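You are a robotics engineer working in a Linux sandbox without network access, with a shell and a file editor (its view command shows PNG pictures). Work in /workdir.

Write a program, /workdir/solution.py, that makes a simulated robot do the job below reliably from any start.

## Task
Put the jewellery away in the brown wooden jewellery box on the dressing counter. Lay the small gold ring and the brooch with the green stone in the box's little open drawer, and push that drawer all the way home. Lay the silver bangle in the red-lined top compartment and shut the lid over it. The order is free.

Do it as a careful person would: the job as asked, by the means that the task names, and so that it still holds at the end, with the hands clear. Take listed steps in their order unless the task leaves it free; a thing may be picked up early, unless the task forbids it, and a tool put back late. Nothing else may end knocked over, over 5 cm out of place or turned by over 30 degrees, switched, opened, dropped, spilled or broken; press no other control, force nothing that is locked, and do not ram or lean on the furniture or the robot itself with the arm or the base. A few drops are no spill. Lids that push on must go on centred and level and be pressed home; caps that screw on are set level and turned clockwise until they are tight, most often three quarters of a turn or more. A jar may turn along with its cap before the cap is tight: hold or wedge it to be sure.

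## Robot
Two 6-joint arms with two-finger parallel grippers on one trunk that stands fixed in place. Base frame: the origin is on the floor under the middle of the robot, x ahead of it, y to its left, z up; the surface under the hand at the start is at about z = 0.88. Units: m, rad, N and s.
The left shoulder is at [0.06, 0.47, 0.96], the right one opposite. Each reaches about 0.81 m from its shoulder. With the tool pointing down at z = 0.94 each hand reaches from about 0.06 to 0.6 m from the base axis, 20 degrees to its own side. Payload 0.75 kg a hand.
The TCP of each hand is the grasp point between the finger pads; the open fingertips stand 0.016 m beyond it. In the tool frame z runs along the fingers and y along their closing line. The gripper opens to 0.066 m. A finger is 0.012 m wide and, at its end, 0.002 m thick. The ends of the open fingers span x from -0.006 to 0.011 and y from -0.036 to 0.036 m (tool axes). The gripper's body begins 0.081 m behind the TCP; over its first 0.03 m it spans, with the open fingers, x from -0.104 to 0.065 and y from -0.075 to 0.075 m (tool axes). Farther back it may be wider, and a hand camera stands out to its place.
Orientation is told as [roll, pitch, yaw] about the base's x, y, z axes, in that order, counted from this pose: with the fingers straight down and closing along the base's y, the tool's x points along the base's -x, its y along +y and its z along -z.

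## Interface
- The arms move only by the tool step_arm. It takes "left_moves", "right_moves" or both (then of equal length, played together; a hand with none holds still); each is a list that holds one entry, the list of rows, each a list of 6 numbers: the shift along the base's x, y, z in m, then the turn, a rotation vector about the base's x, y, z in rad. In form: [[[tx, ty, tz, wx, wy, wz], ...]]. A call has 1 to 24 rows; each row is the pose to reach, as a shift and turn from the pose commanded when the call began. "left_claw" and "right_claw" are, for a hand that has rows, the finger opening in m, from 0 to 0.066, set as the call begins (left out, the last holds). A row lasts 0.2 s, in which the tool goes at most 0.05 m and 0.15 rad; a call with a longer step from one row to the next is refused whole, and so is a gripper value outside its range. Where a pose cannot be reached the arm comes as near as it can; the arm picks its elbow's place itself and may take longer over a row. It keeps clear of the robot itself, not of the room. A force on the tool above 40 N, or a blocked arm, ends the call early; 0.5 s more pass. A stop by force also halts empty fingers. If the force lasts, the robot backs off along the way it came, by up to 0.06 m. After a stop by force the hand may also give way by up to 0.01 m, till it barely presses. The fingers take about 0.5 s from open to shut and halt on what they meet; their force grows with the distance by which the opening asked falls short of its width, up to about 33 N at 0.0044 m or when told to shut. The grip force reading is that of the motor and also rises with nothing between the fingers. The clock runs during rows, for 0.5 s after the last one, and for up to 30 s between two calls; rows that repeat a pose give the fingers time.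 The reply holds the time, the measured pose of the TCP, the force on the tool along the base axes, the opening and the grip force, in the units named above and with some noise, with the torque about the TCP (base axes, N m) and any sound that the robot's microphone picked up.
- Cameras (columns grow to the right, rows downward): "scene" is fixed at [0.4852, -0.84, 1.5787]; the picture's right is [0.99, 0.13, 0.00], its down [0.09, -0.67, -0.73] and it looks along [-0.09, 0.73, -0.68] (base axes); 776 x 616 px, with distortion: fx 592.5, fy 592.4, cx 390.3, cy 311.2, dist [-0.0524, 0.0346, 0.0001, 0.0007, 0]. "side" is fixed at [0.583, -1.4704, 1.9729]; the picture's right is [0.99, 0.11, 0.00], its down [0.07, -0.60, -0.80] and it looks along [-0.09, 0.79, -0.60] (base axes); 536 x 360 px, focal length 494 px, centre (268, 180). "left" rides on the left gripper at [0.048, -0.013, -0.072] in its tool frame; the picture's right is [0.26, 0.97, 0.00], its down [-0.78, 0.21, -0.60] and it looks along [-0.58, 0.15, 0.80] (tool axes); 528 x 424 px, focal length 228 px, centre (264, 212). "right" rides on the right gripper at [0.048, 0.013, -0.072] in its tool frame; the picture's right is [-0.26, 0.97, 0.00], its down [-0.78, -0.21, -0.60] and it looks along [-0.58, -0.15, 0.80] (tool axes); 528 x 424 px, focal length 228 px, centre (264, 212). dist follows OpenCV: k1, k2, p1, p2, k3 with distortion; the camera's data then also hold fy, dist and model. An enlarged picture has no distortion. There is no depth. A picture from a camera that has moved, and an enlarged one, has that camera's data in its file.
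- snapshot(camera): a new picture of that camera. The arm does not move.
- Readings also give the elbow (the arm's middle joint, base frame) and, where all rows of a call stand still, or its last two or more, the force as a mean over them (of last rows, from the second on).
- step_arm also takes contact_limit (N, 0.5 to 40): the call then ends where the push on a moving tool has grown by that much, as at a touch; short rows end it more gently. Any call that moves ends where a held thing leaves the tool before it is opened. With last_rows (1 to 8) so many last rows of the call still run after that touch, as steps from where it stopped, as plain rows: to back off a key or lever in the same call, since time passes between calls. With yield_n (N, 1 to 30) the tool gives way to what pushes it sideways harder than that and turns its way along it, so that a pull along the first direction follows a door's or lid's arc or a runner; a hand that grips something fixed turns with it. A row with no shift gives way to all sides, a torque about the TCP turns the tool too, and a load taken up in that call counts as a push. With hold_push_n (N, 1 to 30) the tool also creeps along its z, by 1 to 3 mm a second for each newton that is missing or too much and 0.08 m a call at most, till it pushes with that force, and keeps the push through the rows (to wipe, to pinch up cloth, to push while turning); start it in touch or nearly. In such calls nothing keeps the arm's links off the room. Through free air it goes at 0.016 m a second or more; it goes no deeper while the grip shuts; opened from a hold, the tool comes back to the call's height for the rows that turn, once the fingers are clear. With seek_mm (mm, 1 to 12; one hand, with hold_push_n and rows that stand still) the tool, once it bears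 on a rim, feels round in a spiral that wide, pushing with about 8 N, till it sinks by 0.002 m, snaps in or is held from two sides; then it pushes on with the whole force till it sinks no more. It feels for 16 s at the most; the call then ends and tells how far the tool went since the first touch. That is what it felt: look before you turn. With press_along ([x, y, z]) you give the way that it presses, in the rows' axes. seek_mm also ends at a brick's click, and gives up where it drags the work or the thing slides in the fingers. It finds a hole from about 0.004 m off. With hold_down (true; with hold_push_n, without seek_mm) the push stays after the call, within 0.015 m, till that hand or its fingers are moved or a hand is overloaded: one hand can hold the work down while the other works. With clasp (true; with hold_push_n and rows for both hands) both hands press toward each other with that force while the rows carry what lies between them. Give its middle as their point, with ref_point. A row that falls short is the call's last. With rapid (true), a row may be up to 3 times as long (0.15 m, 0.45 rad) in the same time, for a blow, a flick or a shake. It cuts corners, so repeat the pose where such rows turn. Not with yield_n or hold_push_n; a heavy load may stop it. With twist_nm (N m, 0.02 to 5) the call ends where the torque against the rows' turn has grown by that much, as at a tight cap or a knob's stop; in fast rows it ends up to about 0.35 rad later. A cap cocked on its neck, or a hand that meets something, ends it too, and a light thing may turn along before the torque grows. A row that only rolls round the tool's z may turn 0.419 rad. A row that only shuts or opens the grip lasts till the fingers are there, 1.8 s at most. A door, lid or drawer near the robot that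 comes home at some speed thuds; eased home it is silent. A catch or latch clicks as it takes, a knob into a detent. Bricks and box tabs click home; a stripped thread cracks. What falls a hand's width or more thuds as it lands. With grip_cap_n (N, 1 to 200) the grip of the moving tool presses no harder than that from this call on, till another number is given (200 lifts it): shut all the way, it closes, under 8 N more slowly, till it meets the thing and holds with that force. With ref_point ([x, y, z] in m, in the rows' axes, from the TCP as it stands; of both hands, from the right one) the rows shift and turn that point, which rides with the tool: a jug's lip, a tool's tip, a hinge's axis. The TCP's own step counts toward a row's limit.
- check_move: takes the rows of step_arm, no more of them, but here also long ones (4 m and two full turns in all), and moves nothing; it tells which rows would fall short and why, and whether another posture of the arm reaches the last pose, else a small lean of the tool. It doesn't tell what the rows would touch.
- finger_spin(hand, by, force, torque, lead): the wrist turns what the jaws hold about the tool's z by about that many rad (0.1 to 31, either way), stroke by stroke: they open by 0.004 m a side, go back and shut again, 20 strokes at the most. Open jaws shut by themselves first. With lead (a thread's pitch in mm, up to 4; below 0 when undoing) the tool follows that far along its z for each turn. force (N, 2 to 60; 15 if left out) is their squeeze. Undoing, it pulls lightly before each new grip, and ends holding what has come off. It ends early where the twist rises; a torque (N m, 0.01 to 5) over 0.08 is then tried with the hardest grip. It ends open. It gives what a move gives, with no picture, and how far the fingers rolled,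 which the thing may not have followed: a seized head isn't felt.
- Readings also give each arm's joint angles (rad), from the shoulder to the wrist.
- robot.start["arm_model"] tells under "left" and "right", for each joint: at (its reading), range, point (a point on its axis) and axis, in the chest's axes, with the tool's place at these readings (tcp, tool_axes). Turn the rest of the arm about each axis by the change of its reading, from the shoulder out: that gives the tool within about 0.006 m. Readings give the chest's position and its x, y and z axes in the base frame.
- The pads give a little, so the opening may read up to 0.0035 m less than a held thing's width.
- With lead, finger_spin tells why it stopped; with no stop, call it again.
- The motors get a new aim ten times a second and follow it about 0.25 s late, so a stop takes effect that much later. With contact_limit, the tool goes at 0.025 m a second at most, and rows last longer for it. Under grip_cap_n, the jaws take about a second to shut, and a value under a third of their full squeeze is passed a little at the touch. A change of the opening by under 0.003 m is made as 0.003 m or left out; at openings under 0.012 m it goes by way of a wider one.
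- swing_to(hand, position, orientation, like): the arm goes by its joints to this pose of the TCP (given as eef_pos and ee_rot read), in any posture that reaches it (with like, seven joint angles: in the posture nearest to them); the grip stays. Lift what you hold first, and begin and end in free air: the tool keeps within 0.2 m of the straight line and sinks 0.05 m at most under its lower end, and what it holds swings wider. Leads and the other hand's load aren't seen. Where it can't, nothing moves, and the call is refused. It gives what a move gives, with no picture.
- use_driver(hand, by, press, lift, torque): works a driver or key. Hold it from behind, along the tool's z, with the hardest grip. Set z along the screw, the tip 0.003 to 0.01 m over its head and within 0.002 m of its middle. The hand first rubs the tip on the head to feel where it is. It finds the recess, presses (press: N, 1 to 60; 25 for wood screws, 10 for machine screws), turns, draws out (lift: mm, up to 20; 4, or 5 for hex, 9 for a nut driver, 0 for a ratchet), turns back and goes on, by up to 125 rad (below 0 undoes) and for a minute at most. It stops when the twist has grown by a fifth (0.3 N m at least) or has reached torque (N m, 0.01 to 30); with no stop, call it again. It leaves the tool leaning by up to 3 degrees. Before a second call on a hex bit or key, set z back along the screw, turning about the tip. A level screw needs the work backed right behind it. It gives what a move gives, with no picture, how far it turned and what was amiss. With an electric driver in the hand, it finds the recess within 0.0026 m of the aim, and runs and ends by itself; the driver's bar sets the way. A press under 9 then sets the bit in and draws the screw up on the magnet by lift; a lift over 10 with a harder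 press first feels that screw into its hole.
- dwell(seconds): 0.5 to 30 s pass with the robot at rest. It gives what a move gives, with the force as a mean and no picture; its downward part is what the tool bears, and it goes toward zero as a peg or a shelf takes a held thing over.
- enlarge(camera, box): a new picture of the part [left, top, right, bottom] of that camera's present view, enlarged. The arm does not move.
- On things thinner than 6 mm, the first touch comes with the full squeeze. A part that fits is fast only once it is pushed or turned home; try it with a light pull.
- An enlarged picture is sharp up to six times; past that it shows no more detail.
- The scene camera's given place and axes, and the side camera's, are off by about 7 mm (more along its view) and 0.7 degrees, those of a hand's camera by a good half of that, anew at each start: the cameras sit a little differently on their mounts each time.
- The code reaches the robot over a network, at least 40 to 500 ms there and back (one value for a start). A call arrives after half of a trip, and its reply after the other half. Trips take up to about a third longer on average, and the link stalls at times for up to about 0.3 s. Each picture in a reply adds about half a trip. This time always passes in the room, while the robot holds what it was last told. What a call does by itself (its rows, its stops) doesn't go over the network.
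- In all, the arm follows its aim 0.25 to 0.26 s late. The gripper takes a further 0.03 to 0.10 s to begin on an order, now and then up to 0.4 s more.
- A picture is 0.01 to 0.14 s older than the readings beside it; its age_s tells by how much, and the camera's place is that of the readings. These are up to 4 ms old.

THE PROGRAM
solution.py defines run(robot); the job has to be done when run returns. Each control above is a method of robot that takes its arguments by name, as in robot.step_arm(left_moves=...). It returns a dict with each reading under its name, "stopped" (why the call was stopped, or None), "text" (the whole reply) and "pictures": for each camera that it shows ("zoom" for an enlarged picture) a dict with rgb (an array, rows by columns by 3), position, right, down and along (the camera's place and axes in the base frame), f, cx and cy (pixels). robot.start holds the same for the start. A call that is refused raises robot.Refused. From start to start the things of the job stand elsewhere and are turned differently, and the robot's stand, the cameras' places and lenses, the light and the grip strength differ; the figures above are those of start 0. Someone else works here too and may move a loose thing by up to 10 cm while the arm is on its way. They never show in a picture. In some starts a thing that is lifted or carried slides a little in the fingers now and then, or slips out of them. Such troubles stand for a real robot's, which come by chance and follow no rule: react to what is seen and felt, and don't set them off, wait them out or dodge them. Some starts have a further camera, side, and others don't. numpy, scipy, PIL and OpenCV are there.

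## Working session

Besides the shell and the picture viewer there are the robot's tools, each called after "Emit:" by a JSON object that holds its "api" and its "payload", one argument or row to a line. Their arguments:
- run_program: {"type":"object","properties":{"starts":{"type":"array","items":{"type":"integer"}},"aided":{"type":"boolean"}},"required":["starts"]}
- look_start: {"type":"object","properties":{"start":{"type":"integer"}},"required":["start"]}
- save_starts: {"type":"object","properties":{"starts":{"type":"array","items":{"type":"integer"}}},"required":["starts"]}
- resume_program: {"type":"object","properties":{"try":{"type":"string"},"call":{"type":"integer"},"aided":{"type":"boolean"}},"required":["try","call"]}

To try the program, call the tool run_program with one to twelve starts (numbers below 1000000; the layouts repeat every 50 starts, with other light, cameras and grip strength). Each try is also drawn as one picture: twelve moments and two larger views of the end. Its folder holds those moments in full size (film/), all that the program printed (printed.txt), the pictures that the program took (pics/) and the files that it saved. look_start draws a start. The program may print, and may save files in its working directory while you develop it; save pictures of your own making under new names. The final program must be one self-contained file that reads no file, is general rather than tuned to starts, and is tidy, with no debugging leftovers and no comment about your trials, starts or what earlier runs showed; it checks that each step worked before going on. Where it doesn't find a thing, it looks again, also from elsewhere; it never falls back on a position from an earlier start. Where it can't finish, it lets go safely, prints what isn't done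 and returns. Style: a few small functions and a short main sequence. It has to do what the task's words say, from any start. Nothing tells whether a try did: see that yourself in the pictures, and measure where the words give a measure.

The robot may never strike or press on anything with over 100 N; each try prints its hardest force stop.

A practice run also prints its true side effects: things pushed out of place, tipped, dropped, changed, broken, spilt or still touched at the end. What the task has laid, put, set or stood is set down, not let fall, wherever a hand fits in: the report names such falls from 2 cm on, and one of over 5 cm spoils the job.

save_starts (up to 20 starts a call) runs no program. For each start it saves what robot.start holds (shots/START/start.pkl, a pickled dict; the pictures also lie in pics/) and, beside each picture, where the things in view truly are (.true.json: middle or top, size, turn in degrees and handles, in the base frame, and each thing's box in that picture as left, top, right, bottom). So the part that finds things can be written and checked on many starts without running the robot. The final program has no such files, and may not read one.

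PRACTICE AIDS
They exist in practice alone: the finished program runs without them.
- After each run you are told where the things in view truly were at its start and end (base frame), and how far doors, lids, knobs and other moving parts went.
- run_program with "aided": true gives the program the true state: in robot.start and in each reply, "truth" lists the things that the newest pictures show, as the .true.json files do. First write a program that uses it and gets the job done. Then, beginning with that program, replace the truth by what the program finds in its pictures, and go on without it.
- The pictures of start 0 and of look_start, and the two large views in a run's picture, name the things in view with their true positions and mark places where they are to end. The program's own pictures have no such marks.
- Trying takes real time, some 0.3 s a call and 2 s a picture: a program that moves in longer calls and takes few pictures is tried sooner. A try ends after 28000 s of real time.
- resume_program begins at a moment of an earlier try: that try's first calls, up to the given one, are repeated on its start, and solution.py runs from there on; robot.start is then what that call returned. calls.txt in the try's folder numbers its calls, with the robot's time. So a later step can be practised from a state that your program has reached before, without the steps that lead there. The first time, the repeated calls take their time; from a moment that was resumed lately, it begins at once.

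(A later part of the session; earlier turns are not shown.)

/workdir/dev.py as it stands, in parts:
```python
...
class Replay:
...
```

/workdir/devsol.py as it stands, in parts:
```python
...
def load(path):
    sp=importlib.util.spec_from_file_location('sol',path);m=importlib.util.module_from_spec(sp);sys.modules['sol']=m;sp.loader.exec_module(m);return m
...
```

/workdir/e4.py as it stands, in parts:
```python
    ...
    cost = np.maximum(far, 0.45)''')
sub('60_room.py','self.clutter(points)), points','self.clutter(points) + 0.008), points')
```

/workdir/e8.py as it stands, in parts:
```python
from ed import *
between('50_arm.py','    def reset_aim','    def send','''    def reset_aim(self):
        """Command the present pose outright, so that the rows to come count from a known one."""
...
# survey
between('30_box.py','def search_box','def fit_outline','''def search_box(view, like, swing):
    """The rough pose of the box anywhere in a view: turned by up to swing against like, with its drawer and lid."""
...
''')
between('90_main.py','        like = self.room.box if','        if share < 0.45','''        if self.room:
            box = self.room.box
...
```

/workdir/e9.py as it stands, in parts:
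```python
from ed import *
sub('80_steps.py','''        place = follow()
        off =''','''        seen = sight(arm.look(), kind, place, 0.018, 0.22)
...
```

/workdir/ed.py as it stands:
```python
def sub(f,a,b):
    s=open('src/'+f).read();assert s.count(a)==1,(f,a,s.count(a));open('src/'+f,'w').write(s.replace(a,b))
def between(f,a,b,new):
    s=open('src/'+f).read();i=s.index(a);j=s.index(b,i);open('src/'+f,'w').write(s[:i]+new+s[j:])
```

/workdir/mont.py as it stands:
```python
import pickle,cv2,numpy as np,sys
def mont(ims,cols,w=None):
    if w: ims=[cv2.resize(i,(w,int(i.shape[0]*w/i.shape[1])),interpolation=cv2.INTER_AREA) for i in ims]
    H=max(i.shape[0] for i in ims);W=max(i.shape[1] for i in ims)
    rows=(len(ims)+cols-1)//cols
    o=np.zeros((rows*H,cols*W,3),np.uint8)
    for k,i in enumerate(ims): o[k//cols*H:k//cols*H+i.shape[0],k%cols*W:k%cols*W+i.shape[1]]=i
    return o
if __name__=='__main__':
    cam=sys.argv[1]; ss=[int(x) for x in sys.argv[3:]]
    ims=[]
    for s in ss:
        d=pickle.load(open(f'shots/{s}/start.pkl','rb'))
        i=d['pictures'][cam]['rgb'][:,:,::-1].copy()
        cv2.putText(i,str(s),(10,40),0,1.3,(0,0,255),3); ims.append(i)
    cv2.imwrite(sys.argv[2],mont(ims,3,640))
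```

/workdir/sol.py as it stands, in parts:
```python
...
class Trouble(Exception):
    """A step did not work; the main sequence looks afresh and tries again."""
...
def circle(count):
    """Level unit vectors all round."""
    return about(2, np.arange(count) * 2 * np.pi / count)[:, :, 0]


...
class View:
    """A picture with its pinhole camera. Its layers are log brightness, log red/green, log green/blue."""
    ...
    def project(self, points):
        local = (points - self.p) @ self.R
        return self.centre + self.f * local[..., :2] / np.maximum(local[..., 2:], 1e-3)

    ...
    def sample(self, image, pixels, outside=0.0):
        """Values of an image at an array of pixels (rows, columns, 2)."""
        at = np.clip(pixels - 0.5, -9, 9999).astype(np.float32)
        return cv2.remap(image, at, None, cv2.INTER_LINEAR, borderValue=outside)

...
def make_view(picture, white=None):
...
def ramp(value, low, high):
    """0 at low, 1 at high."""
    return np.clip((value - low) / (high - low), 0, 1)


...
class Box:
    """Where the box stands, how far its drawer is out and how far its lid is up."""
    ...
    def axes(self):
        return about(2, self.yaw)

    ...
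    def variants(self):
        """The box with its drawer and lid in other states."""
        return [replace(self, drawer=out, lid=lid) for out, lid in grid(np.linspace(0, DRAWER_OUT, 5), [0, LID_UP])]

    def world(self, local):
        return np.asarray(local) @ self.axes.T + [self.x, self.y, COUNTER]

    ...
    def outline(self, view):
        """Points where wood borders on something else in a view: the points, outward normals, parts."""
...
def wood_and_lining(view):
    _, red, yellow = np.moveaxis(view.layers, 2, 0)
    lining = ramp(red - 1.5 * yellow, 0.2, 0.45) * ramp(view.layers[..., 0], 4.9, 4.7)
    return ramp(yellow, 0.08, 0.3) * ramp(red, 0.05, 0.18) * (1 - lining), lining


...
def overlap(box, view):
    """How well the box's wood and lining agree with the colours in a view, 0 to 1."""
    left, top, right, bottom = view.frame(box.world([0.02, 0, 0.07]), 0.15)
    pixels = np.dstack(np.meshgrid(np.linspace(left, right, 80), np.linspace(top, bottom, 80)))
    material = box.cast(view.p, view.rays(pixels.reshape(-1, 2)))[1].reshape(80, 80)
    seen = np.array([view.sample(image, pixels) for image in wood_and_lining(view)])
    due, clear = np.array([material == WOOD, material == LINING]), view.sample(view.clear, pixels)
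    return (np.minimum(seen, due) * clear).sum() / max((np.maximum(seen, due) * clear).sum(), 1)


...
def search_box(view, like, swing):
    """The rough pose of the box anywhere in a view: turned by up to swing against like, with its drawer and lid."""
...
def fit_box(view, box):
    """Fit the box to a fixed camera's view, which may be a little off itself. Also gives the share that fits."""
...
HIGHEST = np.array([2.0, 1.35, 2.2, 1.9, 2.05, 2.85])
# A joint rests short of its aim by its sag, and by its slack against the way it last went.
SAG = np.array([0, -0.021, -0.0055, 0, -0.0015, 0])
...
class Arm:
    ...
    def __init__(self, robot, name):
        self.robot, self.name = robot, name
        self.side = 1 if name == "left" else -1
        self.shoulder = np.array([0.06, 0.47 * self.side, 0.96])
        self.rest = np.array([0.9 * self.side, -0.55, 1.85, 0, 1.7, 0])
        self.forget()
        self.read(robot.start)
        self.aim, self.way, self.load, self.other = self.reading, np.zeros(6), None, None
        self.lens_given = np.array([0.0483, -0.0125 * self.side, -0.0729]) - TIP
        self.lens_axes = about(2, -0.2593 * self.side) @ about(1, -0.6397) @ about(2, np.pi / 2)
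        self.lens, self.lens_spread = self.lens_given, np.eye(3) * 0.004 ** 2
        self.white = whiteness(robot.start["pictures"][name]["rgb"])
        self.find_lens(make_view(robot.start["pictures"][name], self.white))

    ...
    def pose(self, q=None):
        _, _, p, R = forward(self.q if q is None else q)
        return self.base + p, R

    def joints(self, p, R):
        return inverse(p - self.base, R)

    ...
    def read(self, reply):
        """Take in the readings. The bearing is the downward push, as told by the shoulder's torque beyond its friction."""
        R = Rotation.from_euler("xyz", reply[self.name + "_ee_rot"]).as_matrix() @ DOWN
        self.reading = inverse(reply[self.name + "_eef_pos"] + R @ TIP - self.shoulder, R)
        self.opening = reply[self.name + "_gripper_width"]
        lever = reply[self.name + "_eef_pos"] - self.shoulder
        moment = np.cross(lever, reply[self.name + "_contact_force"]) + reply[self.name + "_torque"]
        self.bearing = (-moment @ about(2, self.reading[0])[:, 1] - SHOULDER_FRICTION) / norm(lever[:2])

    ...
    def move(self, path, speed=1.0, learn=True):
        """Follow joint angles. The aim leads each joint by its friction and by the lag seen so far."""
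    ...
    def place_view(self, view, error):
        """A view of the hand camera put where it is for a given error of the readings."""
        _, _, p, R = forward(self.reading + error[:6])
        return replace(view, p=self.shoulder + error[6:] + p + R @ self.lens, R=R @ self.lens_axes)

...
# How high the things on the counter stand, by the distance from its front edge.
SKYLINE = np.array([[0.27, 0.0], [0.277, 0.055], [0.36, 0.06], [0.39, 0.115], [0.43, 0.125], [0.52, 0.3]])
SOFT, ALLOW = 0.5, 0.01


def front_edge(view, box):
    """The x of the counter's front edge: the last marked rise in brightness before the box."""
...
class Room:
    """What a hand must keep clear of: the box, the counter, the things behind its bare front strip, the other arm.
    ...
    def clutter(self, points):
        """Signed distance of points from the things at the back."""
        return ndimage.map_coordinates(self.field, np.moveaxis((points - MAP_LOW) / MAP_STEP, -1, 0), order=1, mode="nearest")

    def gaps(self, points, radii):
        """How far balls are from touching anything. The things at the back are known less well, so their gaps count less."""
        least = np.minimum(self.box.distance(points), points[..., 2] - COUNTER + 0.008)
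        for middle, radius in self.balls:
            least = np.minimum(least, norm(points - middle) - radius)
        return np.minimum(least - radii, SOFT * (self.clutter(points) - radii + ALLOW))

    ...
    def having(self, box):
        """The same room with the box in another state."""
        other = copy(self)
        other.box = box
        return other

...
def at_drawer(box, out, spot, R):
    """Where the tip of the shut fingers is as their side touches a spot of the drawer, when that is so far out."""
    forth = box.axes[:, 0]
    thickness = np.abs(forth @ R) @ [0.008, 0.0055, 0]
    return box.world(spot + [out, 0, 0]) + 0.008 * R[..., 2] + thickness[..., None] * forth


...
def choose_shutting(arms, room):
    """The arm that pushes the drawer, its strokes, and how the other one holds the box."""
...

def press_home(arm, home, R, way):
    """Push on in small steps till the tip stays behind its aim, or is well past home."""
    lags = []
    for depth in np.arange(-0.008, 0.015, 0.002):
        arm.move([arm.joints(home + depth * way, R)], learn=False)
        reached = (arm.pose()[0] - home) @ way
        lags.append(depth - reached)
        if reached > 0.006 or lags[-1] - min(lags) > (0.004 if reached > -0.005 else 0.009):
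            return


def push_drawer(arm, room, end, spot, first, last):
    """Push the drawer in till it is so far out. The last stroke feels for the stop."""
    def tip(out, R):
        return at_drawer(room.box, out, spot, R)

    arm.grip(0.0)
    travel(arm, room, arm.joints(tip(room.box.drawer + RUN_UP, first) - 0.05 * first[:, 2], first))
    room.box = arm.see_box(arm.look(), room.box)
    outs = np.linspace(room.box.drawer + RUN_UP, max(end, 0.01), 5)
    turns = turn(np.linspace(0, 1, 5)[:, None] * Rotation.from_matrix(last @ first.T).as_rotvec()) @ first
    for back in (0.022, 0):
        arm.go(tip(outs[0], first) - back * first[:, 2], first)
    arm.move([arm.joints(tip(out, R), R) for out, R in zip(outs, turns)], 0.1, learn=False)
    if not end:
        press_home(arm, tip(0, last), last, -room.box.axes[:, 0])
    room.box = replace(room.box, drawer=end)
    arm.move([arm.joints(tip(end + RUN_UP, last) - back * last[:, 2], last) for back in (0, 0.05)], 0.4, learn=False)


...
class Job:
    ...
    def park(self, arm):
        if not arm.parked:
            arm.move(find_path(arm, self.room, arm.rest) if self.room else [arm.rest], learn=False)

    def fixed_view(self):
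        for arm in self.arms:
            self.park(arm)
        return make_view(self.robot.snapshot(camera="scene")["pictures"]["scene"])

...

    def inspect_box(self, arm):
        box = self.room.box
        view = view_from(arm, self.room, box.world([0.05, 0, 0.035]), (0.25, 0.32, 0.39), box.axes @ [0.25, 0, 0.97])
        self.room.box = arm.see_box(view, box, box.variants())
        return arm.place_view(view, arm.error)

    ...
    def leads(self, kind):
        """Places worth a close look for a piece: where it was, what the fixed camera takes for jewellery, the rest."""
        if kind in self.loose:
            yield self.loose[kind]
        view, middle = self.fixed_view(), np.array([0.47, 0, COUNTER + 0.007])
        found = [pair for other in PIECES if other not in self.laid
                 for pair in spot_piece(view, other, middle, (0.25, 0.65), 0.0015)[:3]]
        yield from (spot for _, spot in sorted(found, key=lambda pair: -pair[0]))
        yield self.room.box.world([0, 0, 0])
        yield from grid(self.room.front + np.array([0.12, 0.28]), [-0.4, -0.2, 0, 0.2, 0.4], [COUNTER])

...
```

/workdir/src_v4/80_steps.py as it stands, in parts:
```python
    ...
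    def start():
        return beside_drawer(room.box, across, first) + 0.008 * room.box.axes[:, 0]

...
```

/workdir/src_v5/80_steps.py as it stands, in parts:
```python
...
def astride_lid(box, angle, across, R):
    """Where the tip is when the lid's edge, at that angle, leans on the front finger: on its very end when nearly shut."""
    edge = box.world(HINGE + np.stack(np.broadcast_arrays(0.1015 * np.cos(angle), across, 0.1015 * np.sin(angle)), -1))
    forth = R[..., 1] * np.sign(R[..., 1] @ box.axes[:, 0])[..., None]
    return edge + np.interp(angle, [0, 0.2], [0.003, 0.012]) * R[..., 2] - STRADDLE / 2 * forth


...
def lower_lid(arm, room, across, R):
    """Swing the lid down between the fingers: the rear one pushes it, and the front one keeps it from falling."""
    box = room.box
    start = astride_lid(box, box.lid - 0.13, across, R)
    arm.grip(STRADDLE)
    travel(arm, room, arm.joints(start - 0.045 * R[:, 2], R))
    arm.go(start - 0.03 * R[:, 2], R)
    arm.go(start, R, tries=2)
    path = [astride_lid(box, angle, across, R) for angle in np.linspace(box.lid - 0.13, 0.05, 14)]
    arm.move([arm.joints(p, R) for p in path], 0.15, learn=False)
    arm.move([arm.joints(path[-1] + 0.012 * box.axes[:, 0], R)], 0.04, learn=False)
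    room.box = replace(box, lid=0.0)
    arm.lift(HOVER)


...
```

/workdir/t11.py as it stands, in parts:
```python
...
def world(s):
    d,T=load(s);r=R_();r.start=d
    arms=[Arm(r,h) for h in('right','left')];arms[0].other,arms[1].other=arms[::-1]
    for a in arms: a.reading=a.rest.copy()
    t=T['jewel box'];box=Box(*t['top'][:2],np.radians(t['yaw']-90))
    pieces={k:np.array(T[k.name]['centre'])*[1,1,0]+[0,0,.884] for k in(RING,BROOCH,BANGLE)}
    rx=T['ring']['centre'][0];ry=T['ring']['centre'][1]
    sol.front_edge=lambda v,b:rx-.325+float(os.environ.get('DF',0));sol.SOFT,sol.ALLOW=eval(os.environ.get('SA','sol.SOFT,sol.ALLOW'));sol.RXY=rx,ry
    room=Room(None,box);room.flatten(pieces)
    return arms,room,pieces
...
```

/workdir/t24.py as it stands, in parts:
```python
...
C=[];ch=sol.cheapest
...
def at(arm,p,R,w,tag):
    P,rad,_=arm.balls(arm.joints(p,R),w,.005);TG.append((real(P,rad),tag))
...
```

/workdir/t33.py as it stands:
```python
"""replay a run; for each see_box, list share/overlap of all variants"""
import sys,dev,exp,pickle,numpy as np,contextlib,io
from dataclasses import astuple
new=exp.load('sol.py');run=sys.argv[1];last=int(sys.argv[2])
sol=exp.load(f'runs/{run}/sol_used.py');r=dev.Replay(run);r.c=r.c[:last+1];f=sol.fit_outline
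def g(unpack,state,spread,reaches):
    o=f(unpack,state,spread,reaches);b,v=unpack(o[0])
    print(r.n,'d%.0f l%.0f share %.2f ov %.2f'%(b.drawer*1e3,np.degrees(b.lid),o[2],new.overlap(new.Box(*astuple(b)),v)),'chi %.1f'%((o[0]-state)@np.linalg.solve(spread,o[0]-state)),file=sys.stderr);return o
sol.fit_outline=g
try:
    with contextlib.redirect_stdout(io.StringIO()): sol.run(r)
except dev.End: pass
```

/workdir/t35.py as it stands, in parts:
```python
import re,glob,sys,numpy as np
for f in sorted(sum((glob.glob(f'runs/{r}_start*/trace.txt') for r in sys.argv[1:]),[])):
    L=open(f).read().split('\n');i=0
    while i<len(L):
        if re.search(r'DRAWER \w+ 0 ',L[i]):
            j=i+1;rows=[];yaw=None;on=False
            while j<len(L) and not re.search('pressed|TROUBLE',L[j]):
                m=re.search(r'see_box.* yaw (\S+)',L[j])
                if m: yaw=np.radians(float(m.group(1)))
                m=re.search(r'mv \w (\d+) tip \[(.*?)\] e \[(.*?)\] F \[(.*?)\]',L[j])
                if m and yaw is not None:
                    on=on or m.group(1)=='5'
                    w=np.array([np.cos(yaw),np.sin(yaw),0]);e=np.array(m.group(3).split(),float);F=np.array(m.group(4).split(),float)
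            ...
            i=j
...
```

```bash
cd /workdir && cat > t43.py <<'E'
from t24 import *
def desc(box,R):
    l=box.axes.T@R;return '%d,%d,%.1f'%(np.degrees(np.arcsin(-l[0,2])),np.degrees(np.arcsin(l[1,2])),abs(l[0,0]))
for s in eval(sys.argv[1]):
    arms,room,pieces=world(s);room.box.lid=0;box=room.box;o=[]
    try:
        a,strokes,hold=choose_shutting(arms,room);out=box.drawer;o=[a.name[0]]
        for e,sp,F,L in strokes:
            at(a,at_drawer(box,out+RUN_UP,sp,F),F,0,0);at(a,at_drawer(box,e,sp,L),L,0,0);out=e
            o+=['%d %s (%d) > %s (%d)|'%(sp[1]*1e3,desc(box,F),TG[-2][0],desc(box,L),TG[-1][0])]
    except Trouble as e: o=[e]
    print(s,C[-1],*o,flush=True)
E
for sa in ".5,.01" ".35,.01"; do (SA=$sa DF=-.004 python t43.py "[12,5,32,11,31]" > o1.txt & SA=$sa DF=-.014 python t43.py "[12,5,32,11,31]" > o2.txt; wait); echo $sa; cat o1.txt o2.txt; done
```

```text
.5,.01
12 3.7 l 30 11,-20,0.2 (-3) > 11,-20,0.2 (30)| 0 12,-27,0.1 (6) > 23,-13,0.3 (10)|
5 3.8 r -30 0,7,0.0 (57) > 7,7,0.0 (87)| 0 12,19,0.2 (57) > 19,17,0.1 (80)|
32 5.4 l -30 0,0,0.1 (64) > 7,0,0.1 (65)| 0 7,7,0.0 (61) > 22,-1,0.1 (40)|
11 0.8 l 0 0,0,0.0 (22) > 0,0,0.0 (31)| 0 14,-7,0.0 (28) > 22,-7,0.0 (35)|
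31 3.4 l -30 0,-7,0.1 (53) > 7,-7,0.0 (83)| 0 12,-10,0.2 (33) > 21,-4,0.2 (45)|
12 15.6 l 55 5,-30,0.1 (14) > 5,-30,0.1 (45)| 0 -12,-10,0.3 (16) > 23,-13,0.3 (10)|
5 4.9 r -30 -7,0,0.0 (71) > 7,0,0.0 (87)| 0 3,14,0.2 (69) > 23,12,0.4 (75)|
32 8.2 l -30 -7,7,0.1 (83) > 7,7,0.0 (82)| 0 -6,15,0.1 (84) > 22,-1,0.1 (50)|
11 1.0 l 0 0,-14,0.0 (34) > 0,-14,0.0 (43)| 0 14,-14,0.1 (35) > 21,-14,0.1 (42)|
31 5.3 l -30 -15,6,0.0 (86) > 7,-7,0.0 (57)| 0 0,0,0.2 (60) > 21,-4,0.2 (45)|
.35,.01
12 6.8 l 30 0,-30,0.3 (4) > 6,-29,0.2 (37)| 0 4,-21,0.2 (6) > 18,-18,0.1 (12)|
5 7.4 r -30 0,7,0.0 (57) > 7,7,0.0 (87)| 0 0,7,1.0 (38) > 14,7,1.0 (40)|
32 10.0 l -30 0,7,0.1 (71) > 7,7,0.0 (82)| 0 0,14,1.0 (46) > 15,6,1.0 (38)|
11 1.3 l 0 0,-7,0.0 (28) > 0,-7,0.0 (37)| 0 14,-34,0.1 (47) > 20,-32,0.1 (57)|
31 8.1 l -30 -7,0,0.1 (68) > 7,-7,0.0 (57)| 0 0,0,1.0 (31) > 15,-6,1.0 (29)|
12 24.5 l 55 -1,-37,0.0 (19) > 4,-37,0.1 (47)| 0 -12,-10,0.3 (17) > 18,-18,0.1 (12)|
5 8.8 r -30 -14,0,0.0 (86) > 7,0,0.0 (87)| 0 0,7,1.0 (38) > 14,7,1.0 (40)|
32 16.6 l -30 -5,22,0.1 (94) > 7,7,0.0 (82)| 0 -6,15,1.0 (62) > 15,6,1.0 (38)|
11 1.9 l 0 0,-29,0.0 (38) > 0,-22,0.0 (48)| 0 13,-26,0.2 (42) > 20,-25,0.1 (51)|
31 11.6 l -30 -15,14,0.0 (89) > 7,-7,0.0 (57)| 0 -7,1,1.0 (48) > 14,0,1.0 (33)|
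```

```bash
cd /workdir && cat > t44.py <<'E'
"""collect (view, box) of every see_box in runs -> data/sb_RUN.pkl"""
import sys,dev,exp,pickle,numpy as np,contextlib,io
from dataclasses import astuple
for run in sys.argv[1:]:
    sol=exp.load(f'runs/{run}/sol_used.py');r=dev.Replay(run);out=[];f=sol.Arm.see_box
    def g(arm,view,*a,**k):
        b=f(arm,view,*a,**k);v=arm.place_view(view,arm.error);v.layers=v.layers.astype(np.float16);out.append((r.n,astuple(v),astuple(b)));return b
    sol.Arm.see_box=g
    try:
        with contextlib.redirect_stdout(io.StringIO()): sol.run(r)
    except dev.End as e: print('end',e)
    pickle.dump(out,open(f'data/sb_{run}.pkl','wb'));print(run,len(out),flush=True)
E
df -h /workdir | tail -1; du -sh runs data; (timeout 560 python t44.py 017_start5 017_start10 017_start3 & timeout 560 python t44.py 017_start12 017_start8 017_start13; wait)
```

```text
/dev/vda        252G  5.6G   76G   7% /
3.2G	runs
688M	data
017_start12 25
017_start5 19
017_start8 16
017_start10 16
017_start3 16
017_start13 23
```

```bash
cd /workdir && cat > t45.py <<'E'
from sol import *
import pickle,glob
from mont import mont
A=[]
def rgb(v):
    L=v.layers;r=np.exp(L[...,1]);g=np.exp(-L[...,2]);k=np.exp(L[...,0])*3/(r+1+g);return np.clip(np.dstack([k*g,k,k*r])-8,0,255).astype(np.uint8)
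for f in sorted(glob.glob('data/sb_*.pkl')):
    o=[]
    for n,v,b in pickle.load(open(f,'rb')):
        v=View(*v);v.layers=v.layers.astype(np.float32);box=Box(*b);x=overlap(box,v);A.append((x,f,n,v,box));o.append('%.2f'%x)
    print(f[8:-4],*o)
A.sort(key=lambda a:a[0]);ims=[]
for x,f,n,v,box in A[:1]+A[5:7]:
    w,l=wood_and_lining(v);im=rgb(v);p=v.project(box.outline(v)[0]);print(f,n,x)
    m=np.dstack([w*255,w*255,np.maximum(w,l)*255]).astype(np.uint8)
    for u in p: cv2.circle(m,tuple(u.astype(int)),1,(0,255,0))
    ims+=[im,m]
cv2.imwrite('v/a.png',mont(ims[::2]+ims[1::2],3,440))
E
python t45.py
```

```text
017_start10 0.84 0.86 0.83 0.83 0.80 0.76 0.72 0.67 0.75 0.59 0.59 0.75 0.75 0.60 0.68 0.53
017_start12 0.71 0.82 0.78 0.79 0.78 0.72 0.57 0.58 0.68 0.90 0.91 0.38 0.53 0.56 0.69 0.69 0.67 0.66 0.64 0.58 0.78 0.77 0.37 0.64 0.72
017_start13 0.78 0.84 0.79 0.81 0.76 0.74 0.71 0.71 0.79 0.71 0.64 0.73 0.79 0.80 0.78 0.67 0.72 0.67 0.72 0.72 0.74 0.67 0.73
017_start3 0.80 0.86 0.88 0.89 0.79 0.85 0.81 0.83 0.73 0.84 0.87 0.83 0.73 0.84 0.80 0.82
017_start5 0.78 0.71 0.69 0.75 0.39 0.51 0.56 0.39 0.55 0.58 0.39 0.39 0.63 0.68 0.66 0.40 0.36 0.62 0.38
017_start8 0.71 0.78 0.78 0.73 0.80 0.79 0.81 0.81 0.75 0.80 0.75 0.76 0.85 0.86 0.84 0.83
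data/sb_017_start5.pkl 176 0.36107296
data/sb_017_start5.pkl 54 0.38659805
data/sb_017_start5.pkl 124 0.38954937
```

View /workdir/v/a.png

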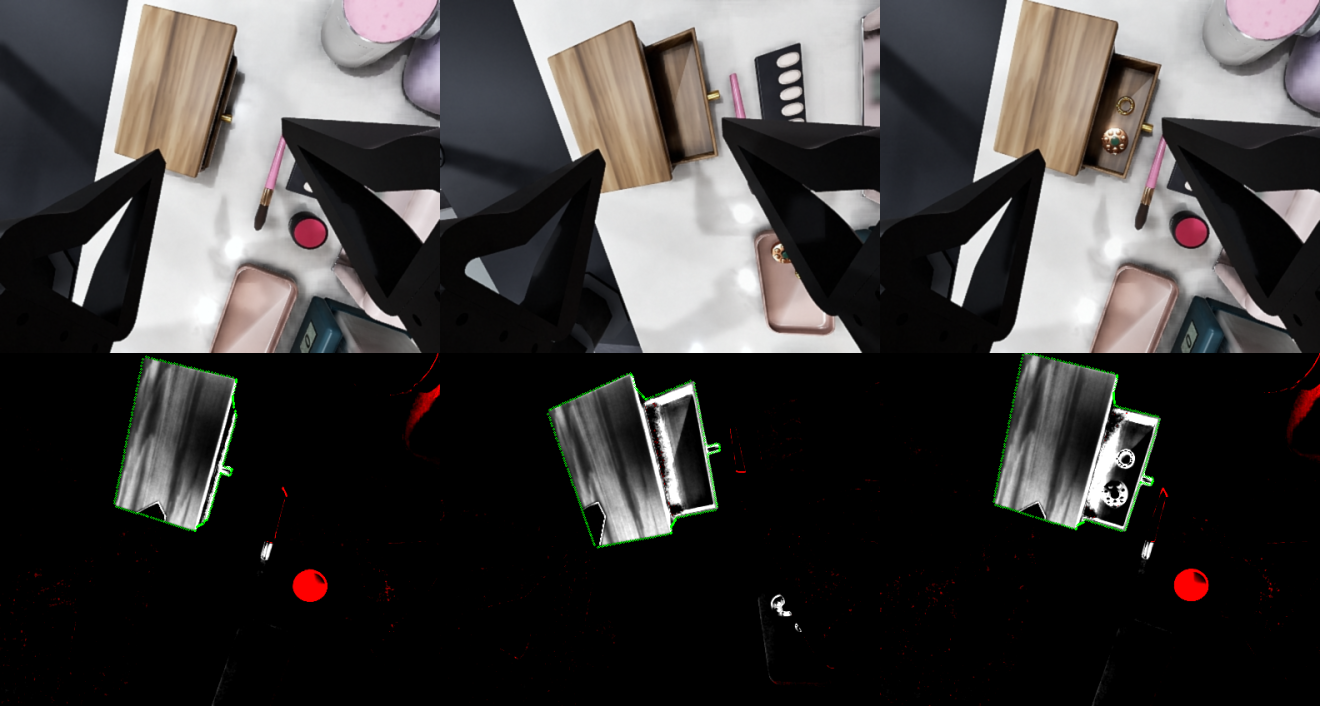

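```bash
cd /workdir && python - <<'E'
from ed import *
sub('30_box.py','seen = np.array([view.sample(image, pixels) for image in wood_and_lining(view)])','seen = ramp(np.array([view.sample(image, pixels) for image in wood_and_lining(view)]), 0.05, 0.3)')
sub('60_room.py','[[0.27, 0.0], [0.277, 0.055], [0.36, 0.06], [0.39, 0.115], [0.43, 0.125], [0.52, 0.3]]','[[0.263, 0.0], [0.27, 0.055], [0.355, 0.06], [0.385, 0.115], [0.43, 0.125], [0.52, 0.3]]')
sub('60_room.py','SOFT, ALLOW = 0.5, 0.01\n','')
sub('60_room.py','SOFT * (self.clutter(points) - radii + ALLOW)','(self.clutter(points) - radii + 0.01) / 2')
sub('50_arm.py','''        lever = reply[self.name + "_eef_pos"] - self.shoulder
        moment = np.cross(lever, reply[self.name + "_contact_force"]) + reply[self.name + "_torque"]
''','''        self.force, lever = np.array(reply[self.name + "_contact_force"]), reply[self.name + "_eef_pos"] - self.shoulder
        moment = np.cross(lever, self.force) + reply[self.name + "_torque"]
''')
between('80_steps.py','def press_home','def push_drawer','''def press_home(arm, home, R, way):
    """Push on in small steps till the tip falls behind its aim or the force rises, or the tip is well past home."""
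    felt = []
    for depth in np.arange(-0.008, 0.017, 0.002):
        arm.move([arm.joints(home + depth * way, R)], learn=False)
        reached = (arm.pose()[0] - home) @ way
        felt.append([depth - reached, -arm.force @ way])
        lag, push = felt[-1] - np.median(felt, 0)
        if reached > 0.006 or lag > 0.007 or reached > -0.004 and (lag > 0.004 or push > 6.5):
            return


''')
between('90_main.py','    def fixed_view(self):','    def inspect_box','''    def fixed_views(self):
        """Views from the fixed cameras. The arms may hide something, so they are parked now here and now there."""
        for swing in (PARKED[0], 0.4):
            for arm in self.arms:
                arm.rest[0] = swing * arm.side
                self.park(arm)
            for camera in ("scene", "side"):
                if camera in self.robot.start["pictures"]:
                    yield make_view(self.robot.snapshot(camera=camera)["pictures"][camera])

    def survey(self):
        """Find the box, and at first the counter's edge, with a fixed camera."""
        for view in self.fixed_views():
            if self.room:
                likes = [self.room.box, *self.room.box.variants()]
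                fits = [fit_box(view, guess) for like in likes for guess in (like, search_box(view, like, 0.61))]
                box, share = fits[np.argmax([share + 0.05 * (number < 2) for number, (_, share) in enumerate(fits)])]
            else:
                box, share = fit_box(view, search_box(view, Box(0, 0, 0), np.pi))
            if share > 0.45:
                self.room = self.room.having(box) if self.room else Room(view, box)
                return
        raise Trouble("the box is not to be seen")

''')
sub('90_main.py','view, middle = self.fixed_view(), np','view, middle = next(self.fixed_views()), np')
sub('50_arm.py','np.array([0.9 * self.side, -0.55, 1.85, 0, 1.7, 0])','PARKED * [self.side, 1, 1, 1, 1, 1]')
sub('50_arm.py',"# A joint rests short","PARKED = np.array([0.9, -0.55, 1.85, 0, 1.7, 0])\n# A joint rests short")
s=open('t11.py').read().replace("sol.SOFT,sol.ALLOW=eval(os.environ.get('SA','sol.SOFT,sol.ALLOW'));","");open('t11.py','w').write(s)
E
sh build.sh; python t45.py | head -6; python t34.py 016_start12 9 | grep see_box | cut -c1-200
cat > t46.py <<'E'
from sol import *
from t4 import load
import sys
for s in eval(sys.argv[1]):
    d,T=load(s);v=make_view(d['pictures']['side']);b,sh=fit_box(v,search_box(v,Box(0,0,0),np.pi));t=T['jewel box']
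    print(s,'%.2f'%sh,((np.array([b.x,b.y])-t['top'][:2])*1e3).round(),round((np.degrees(b.yaw)-t['yaw']+90+180)%360-180),round((front_edge(v,b)-T['ring']['centre'][0]-b.x+t['top'][0])*1e3),end=' | ')
E
(python t46.py "range(0,40,2)" > o1.txt & python t46.py "range(1,40,2)" > o2.txt; wait); cat o1.txt o2.txt
```

```text
017_start10 0.93 0.96 0.86 0.87 0.91 0.91 0.79 0.74 0.88 0.68 0.67 0.88 0.88 0.70 0.76 0.82
017_start12 0.80 0.90 0.84 0.84 0.88 0.94 0.79 0.82 0.91 0.95 0.95 0.70 0.85 0.86 0.90 0.91 0.80 0.70 0.90 0.62 0.88 0.95 0.71 0.72 0.94
017_start13 0.90 0.94 0.84 0.86 0.88 0.93 0.87 0.88 0.93 0.76 0.70 0.88 0.95 0.96 0.93 0.90 0.76 0.72 0.88 0.87 0.80 0.81 0.96
017_start3 0.87 0.91 0.94 0.94 0.85 0.92 0.93 0.92 0.89 0.88 0.88 0.90 0.89 0.86 0.79 0.95
017_start5 0.86 0.80 0.77 0.82 0.69 0.77 0.80 0.71 0.83 0.82 0.71 0.70 0.90 0.80 0.80 0.75 0.73 0.71 0.73
017_start8 0.83 0.88 0.87 0.83 0.84 0.93 0.79 0.81 0.86 0.79 0.75 0.87 0.87 0.90 0.85 0.86
0 0.91 [-2. -2.] -1 -325 | 2 0.83 [0. 1.] 0 -321 | 4 0.82 [-5. -3.] 0 -325 | 6 0.82 [10. -4.] -1 -322 | 8 0.90 [4. 6.] 0 -325 | 10 0.80 [4. 9.] -1 -323 | 12 0.94 [-5.  3.] 1 -325 | 14 0.81 [ 7. -1.] -1 -324 | 16 0.65 [-7. -8.] -1 -327 | 18 0.76 [-4. 13.] 0 -328 | 20 0.89 [-5. -8.] 0 -328 | 22 0.90 [ 2. -5.] 1 -326 | 24 0.94 [ -6. -11.] 0 -326 | 26 0.94 [-3. -4.] 0 -324 | 28 0.86 [-4. -0.] -1 -326 | 30 0.90 [ 7. -0.] 1 -327 | 32 0.93 [-2. -1.] -1 -328 | 34 0.87 [-4. -1.] -1 -325 | 36 0.90 [ 0. -1.] 0 -324 | 38 0.81 [ 5. -0.] -1 -333 | 1 0.84 [-16. -24.] -1 -323 | 3 0.93 [7. 3.] 1 -324 | 5 0.91 [ 4. -2.] 0 -320 | 7 0.91 [-0.  0.] 0 -325 | 9 0.75 [-3.  1.] 0 -324 | 11 0.99 [9. 7.] 0 -323 | 13 0.99 [1. 1.] 0 -324 | 15 0.92 [-11.   0.] 0 -328 | 17 0.84 [ 1. -3.] 0 -321 | 19 0.91 [-3.  2.] 0 -322 | 21 0.90 [-4. 13.] 1 -323 | 23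 0.80 [-8.  6.] 0 -327 | 25 0.78 [ 4. 13.] 0 -326 | 27 0.93 [-4. 11.] 0 -330 | 29 0.96 [-14.  -3.] -1 -326 | 31 0.91 [ 1. -2.] 1 -322 | 33 0.90 [-14.  -6.] 0 -324 | 35 0.97 [0. 9.] 0 -324 | 37 0.89 [ 6. -3.] 0 -322 | 39 0.78 [ 1. -8.] 0 -326 | 
```

```bash
cd /workdir && python t33.py 016_start12 9 2>&1 | head -14; python t33.py 016_start2 264 2>&1 | tail -22 | awk 'NR%3==0'; (python t24.py "range(0,40,2)" /tmp/a.pk > o1.txt & python t24.py "range(1,40,2)" /tmp/b.pk > o2.txt; wait) & sleep 1; echo started
```

```text
5 d59 l85 share 0.78 ov 0.85 chi 8.5
9 d60 l85 share 0.72 ov 0.80 chi 2.5
9 d0 l-0 share 0.89 ov 0.11 chi 5.7
9 d-0 l85 share 0.67 ov 0.63 chi 2.3
9 d14 l-0 share 0.83 ov 0.11 chi 5.8
9 d7 l85 share 0.62 ov 0.63 chi 6.4
9 d31 l-0 share 0.43 ov 0.21 chi 1.2
9 d30 l85 share 0.60 ov 0.73 chi 2.6
9 d46 l-0 share 0.50 ov 0.24 chi 1.7
9 d44 l85 share 0.65 ov 0.76 chi 2.5
9 d62 l-0 share 0.72 ov 0.26 chi 2.5
9 d60 l85 share 0.73 ov 0.80 chi 2.4
263 d-0 l-0 share 0.97 ov 0.97 chi 0.1
263 d0 l85 share 0.14 ov 0.34 chi 0.2
263 d15 l85 share 0.34 ov 0.38 chi 0.1
263 d30 l-0 share 0.62 ov 0.82 chi 1.3
263 d45 l-0 share 0.60 ov 0.76 chi 0.1
263 d45 l85 share 0.11 ov 0.35 chi 2.3
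263 d60 l85 share 0.32 ov 0.32 chi 0.1
started
```

```bash
cd /workdir; sleep 570; cat o1.txt o2.txt | wc -l
```

```text
18
```

```bash
cd /workdir && for i in $(seq 57); do pgrep -f t24.py >/dev/null || break; sleep 10; done; cat o1.txt o2.txt | wc -l
```

```text
34
```

```bash
cd /workdir && for i in $(seq 57); do pgrep -f t24.py >/dev/null || break; sleep 10; done; cat o1.txt o2.txt | sed 's/ \[gap[^]]*\]//g; s/>([-0-9,]*)/>c/g; s/>home//g; s/\/a[0-9]*//g; s/ [0-9]*s TRUE//' | sort -n | cut -c1-170
```

```text
0 ba: R1 0.9/g5 | lid l1 | br: R1 0.6/g5 | ri: R1 0.4/g9 | dr r1 [(12, 'takebr'), (18, 'takeri')]
1 ba: R5>c 0.2/g53 L1 0.8/g6 | lid l0 | br: R5>c 0.1/g49 L1 0.8/g5 | ri: R5>c 0.2/g55 L1 0.9/g8 | dr l3 [(18, 'takeri'), (20, 'takebr')]
2 ba: R5>c 0.3/g58 L1 0.7/g5 | lid l0 | br: R5>c 0.2/g58 L1 0.7/g4 | ri: R5>c 0.2/g58 L1 0.5/g8 | dr r3 [(18, 'takeri'), (25, 'takeba')]
3 ba: R5>c 0.2/g43 L1 0.8/g6 | lid l0 | br: R2 1.4/g5 | ri: R1 0.9/g8 | dr r0 [(12, 'takebr'), (18, 'takeri')]
4 ba: R7>c 0.2/g47 L2 1.6/g6 | lid l0 | br: R5>c 0.1/g58 L1 0.8/g6 | ri: R6>c 0.2/g42 L1 1.2/g6 | dr l1 [(18, 'takeri'), (20, 'takebr')]
5 ba: R1 0.7/g6 | lid r0 | br: R1 0.7/g7 | ri: R3 2.1/g8 | dr r4 [(17, 'takeri'), (25, 'carryring~')]
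6 ba: R1 0.5/g6 | lid l1 | br: R1 0.6/g5 | ri: R0 0.3/g7 | dr r1 [(12, 'takebr'), (16, 'takeri')]
7 ba: R5>c 0.2/g18 L1 0.7/g6 | lid l0 | br: R5>c 0.2/g42 L0 0.4/g7 | ri: R5>c 0.2/g25 L0 0.5/g8 | dr l1 [(4, 'push0'), (10, 'push1')]
8 ba: R2 0.8/g5 | lid l0 | br: R1 1.2/g6 | ri: R2 1.1/g5 | dr l1 [(12, 'takebr'), (18, 'takeri')]
9 ba: R5>c 0.4/g54 L1 0.6/g6 | lid l0 | br: R5>c 0.2/g58 L1 0.6/g5 | ri: R6>c 0.2/g55 L1 0.6/g8 | dr r2 [(18, 'takeri'), (25, 'takeba')]
10 ba: R5>c 0.1/g58 L1 0.8/g5 | lid l0 | br: R6>c 0.2/g14 L1 0.8/g6 | ri: R6>c 0.2/g18 L1 1.0/g6 | dr l1 [(18, 'takeri'), (25, 'takeba')]
11 ba: R7>c 0.3/g13 L2 1.9/g6 | lid l0 | br: R5>lid 0.4/g7 L0 0.2/g7 | ri: R6>lid 0.4/g7 L0 0.1/g8 | dr l1 [(10, 'layri'), (18, 'takeri')]
12 ba: R8>c 0.3/g20 L3 1.8/g5 | lid l1 | br: R7>lid 0.4/g9 L2 1.9/g6 | ri: R10>lid 0.3/g7 L5 4.7/g6 | dr l5 [(4, 'push0'), (10, 'push1')]
13 ba: R10>c 0.6/g29 L1 0.6/g5 | lid l1 | br: R5>lid 0.3/g7 L1 0.6/g4 | ri: R6>lid 0.3/g7 L1 0.6/g6 | dr l1 [(16, 'takeri'), (25, 'takebr')]
14 ba: R0 0.5/g6 | lid r1 | br: R1 0.6/g5 | ri: R0 0.2/g8 | dr r1 [(12, 'takebr'), (18, 'takeri')]
15 ba: R9>c 0.3/g52 L3 1.8/g6 | lid l0 | br: R5>lid 0.4/g9 L0 0.3/g7 | ri: R5>lid 0.4/g8 L0 0.3/g8 | dr l1 [(18, 'takeri'), (26, 'takeba')]
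16 ba: R3 2.5/g5 | lid r2 | br: R6>lid 0.2/g7 L1 0.4/g5 | ri: R6>lid 0.2/g7 L1 0.7/g7 | dr l1 [(16, 'takeri'), (25, 'takebr')]
17 ba: R1 0.8/g5 | lid l2 | br: R0 0.5/g6 | ri: R1 0.5/g9 | dr r1 [(20, 'takeri'), (25, 'takebr')]
18 ba: R5>c 0.2/g36 L1 0.7/g5 | lid l0 | br: R6>c 0.1/g58 L1 0.8/g6 | ri: R5>c 0.2/g33 L1 0.7/g8 | dr r1 [(18, 'takeri'), (20, 'takebr')]
19 ba: R5>c 0.2/g29 L1 0.8/g5 | lid l0 | br: R5>c 0.2/g19 L0 0.4/g5 | ri: R5>c 0.2/g28 L0 0.3/g7 | dr l2 [(18, 'takeri'), (26, 'takebr')]
20 ba: R7>c 0.3/g55 L1 1.0/g6 | lid l0 | br: R9>c 0.2/g58 L1 0.8/g6 | ri: R9>c 0.2/g29 L1 0.8/g6 | dr r1 [(39, 'carrybangle~'), (45, 'takeri')]
21 ba: R8>c 0.3/g50 L4 1.4/g6 | lid l0 | br: R6>c 0.2/g58 L2 1.0/g7 | ri: R6>lid 0.5/g8 L1 0.5/g8 | dr l1 [(18, 'takeri'), (25, 'takebr')]
22 ba: R5>c 0.2/g58 L1 0.7/g6 | lid l0 | br: R5>c 0.2/g58 L1 0.6/g4 | ri: R5>c 0.2/g38 L1 0.4/g7 | dr l1 [(18, 'takeri'), (20, 'takebr')]
23 ba: R5>c 0.2/g58 L1 1.0/g5 | lid l0 | br: R6>c 0.2/g55 L1 1.0/g5 | ri: R6>c 0.2/g58 L1 1.0/g5 | dr l1 [(18, 'takeri'), (20, 'takebr')]
24 ba: R2 0.9/g5 | lid l1 | br: R1 0.9/g4 | ri: R2 1.6/g4 | dr r1 [(17, 'takeri'), (20, 'takebr')]
25 ba: R5>c 0.3/g38 L1 0.7/g5 | lid l0 | br: R4 3.4/g5 | ri: R2 1.1/g5 | dr r1 [(18, 'takeri'), (25, 'takeba')]
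26 ba: R1 0.6/g6 | lid r0 | br: R1 0.7/g6 | ri: R1 0.6/g8 | dr l1 [(12, 'takebr'), (15, 'takeri')]
27 ba: R4 2.6/g5 | lid l0 | br: R5>c 0.2/g43 L1 0.8/g4 | ri: R6>lid 0.5/g8 L1 0.6/g6 | dr l1 [(18, 'takeri'), (25, 'takebr')]
28 ba: R5>c 0.3/g58 L1 0.6/g5 | lid l0 | br: R5>c 0.2/g58 L1 0.6/g5 | ri: R5>c 0.2/g58 L0 0.5/g8 | dr l1 [(18, 'takeri'), (20, 'takebr')]
29 ba: R5>c 0.2/g58 L1 1.0/g5 | lid l0 | br: R6>c 0.2/g37 L1 1.4/g6 | ri: R6>c 0.1/g24 L2 1.5/g5 | dr l2 [(18, 'takeri'), (26, 'takebr')]
30 ba: R7>c 0.2/g56 L3 2.0/g6 | lid l0 | br: R6>c 0.2/g46 L1 0.8/g6 | ri: R6>c 0.2/g25 L1 0.9/g6 | dr l1 [(18, 'takeri'), (20, 'takebr')]
31 ba: R5>c 0.2/g58 L1 0.5/g6 | lid l0 | br: R5>c 0.2/g32 L1 0.8/g5 | ri: R5>c 0.2/g18 L0 0.4/g7 | dr l4 [(18, 'takeri'), (22, 'laybr')]
32 ba: R5>c 0.2/g48 L1 0.6/g6 | lid l2 | br: R5>c 0.1/g49 L1 0.5/g5 | ri: R8>c 0.2/g45 L4 3.4/g6 | dr l7 [(15, 'takebr'), (18, 'takeri')]
33 ba: R2 1.2/g5 | lid l0 | br: R1 0.5/g5 | ri: R1 0.6/g8 | dr r1 [(15, 'takebr'), (18, 'takeri')]
34 ba: R5 1.6/g6 | lid l0 | br: R5>c 0.2/g38 L1 0.7/g4 | ri: R4 3.5/g7 | dr r1 [(18, 'takeri'), (25, 'takebr')]
35 ba: R4 2.6/g5 | lid l2 | br: R2 0.8/g5 | ri: R2 1.5/g6 | dr r0 [(17, 'takeri'), (25, 'carryring~')]
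36 ba: R6>c 0.3/g36 L1 0.9/g5 | lid l0 | br: R6>c 0.2/g58 L2 0.9/g5 | ri: R7>c 0.2/g45 L2 1.2/g6 | dr l1 [(16, 'takeri'), (25, 'takeba')]
37 ba: R5>c 0.3/g42 L1 0.9/g5 | lid l0 | br: R2 1.9/g5 | ri: R1 0.9/g6 | dr r1 [(18, 'takeri'), (25, 'takeba')]
38 ba: R12 6.4/g5 | lid l1 | br: R6>lid 0.4/g9 L1 0.7/g4 | ri: R6>lid 0.4/g7 L1 0.6/g7 | dr l1 [(15, 'takebr'), (16, 'takeri')]
39 ba: R1 0.7/g6 | lid r2 | br: R0 0.5/g7 | ri: R1 0.8/g7 | dr r1 [(20, 'takeri'), (25, 'takebr')]
```

```bash
cd /workdir && python - <<'E'
from ed import *
sub('80_steps.py','[0.003, 0.012]) * R','[0.005, 0.012]) * R')
sub('80_steps.py','box.lid - 0.13, 0.05, 14)','box.lid - 0.13, 0.015, 14)')
E
sh build.sh; cp devsol.py solution.py
```

```text
(no output)
```

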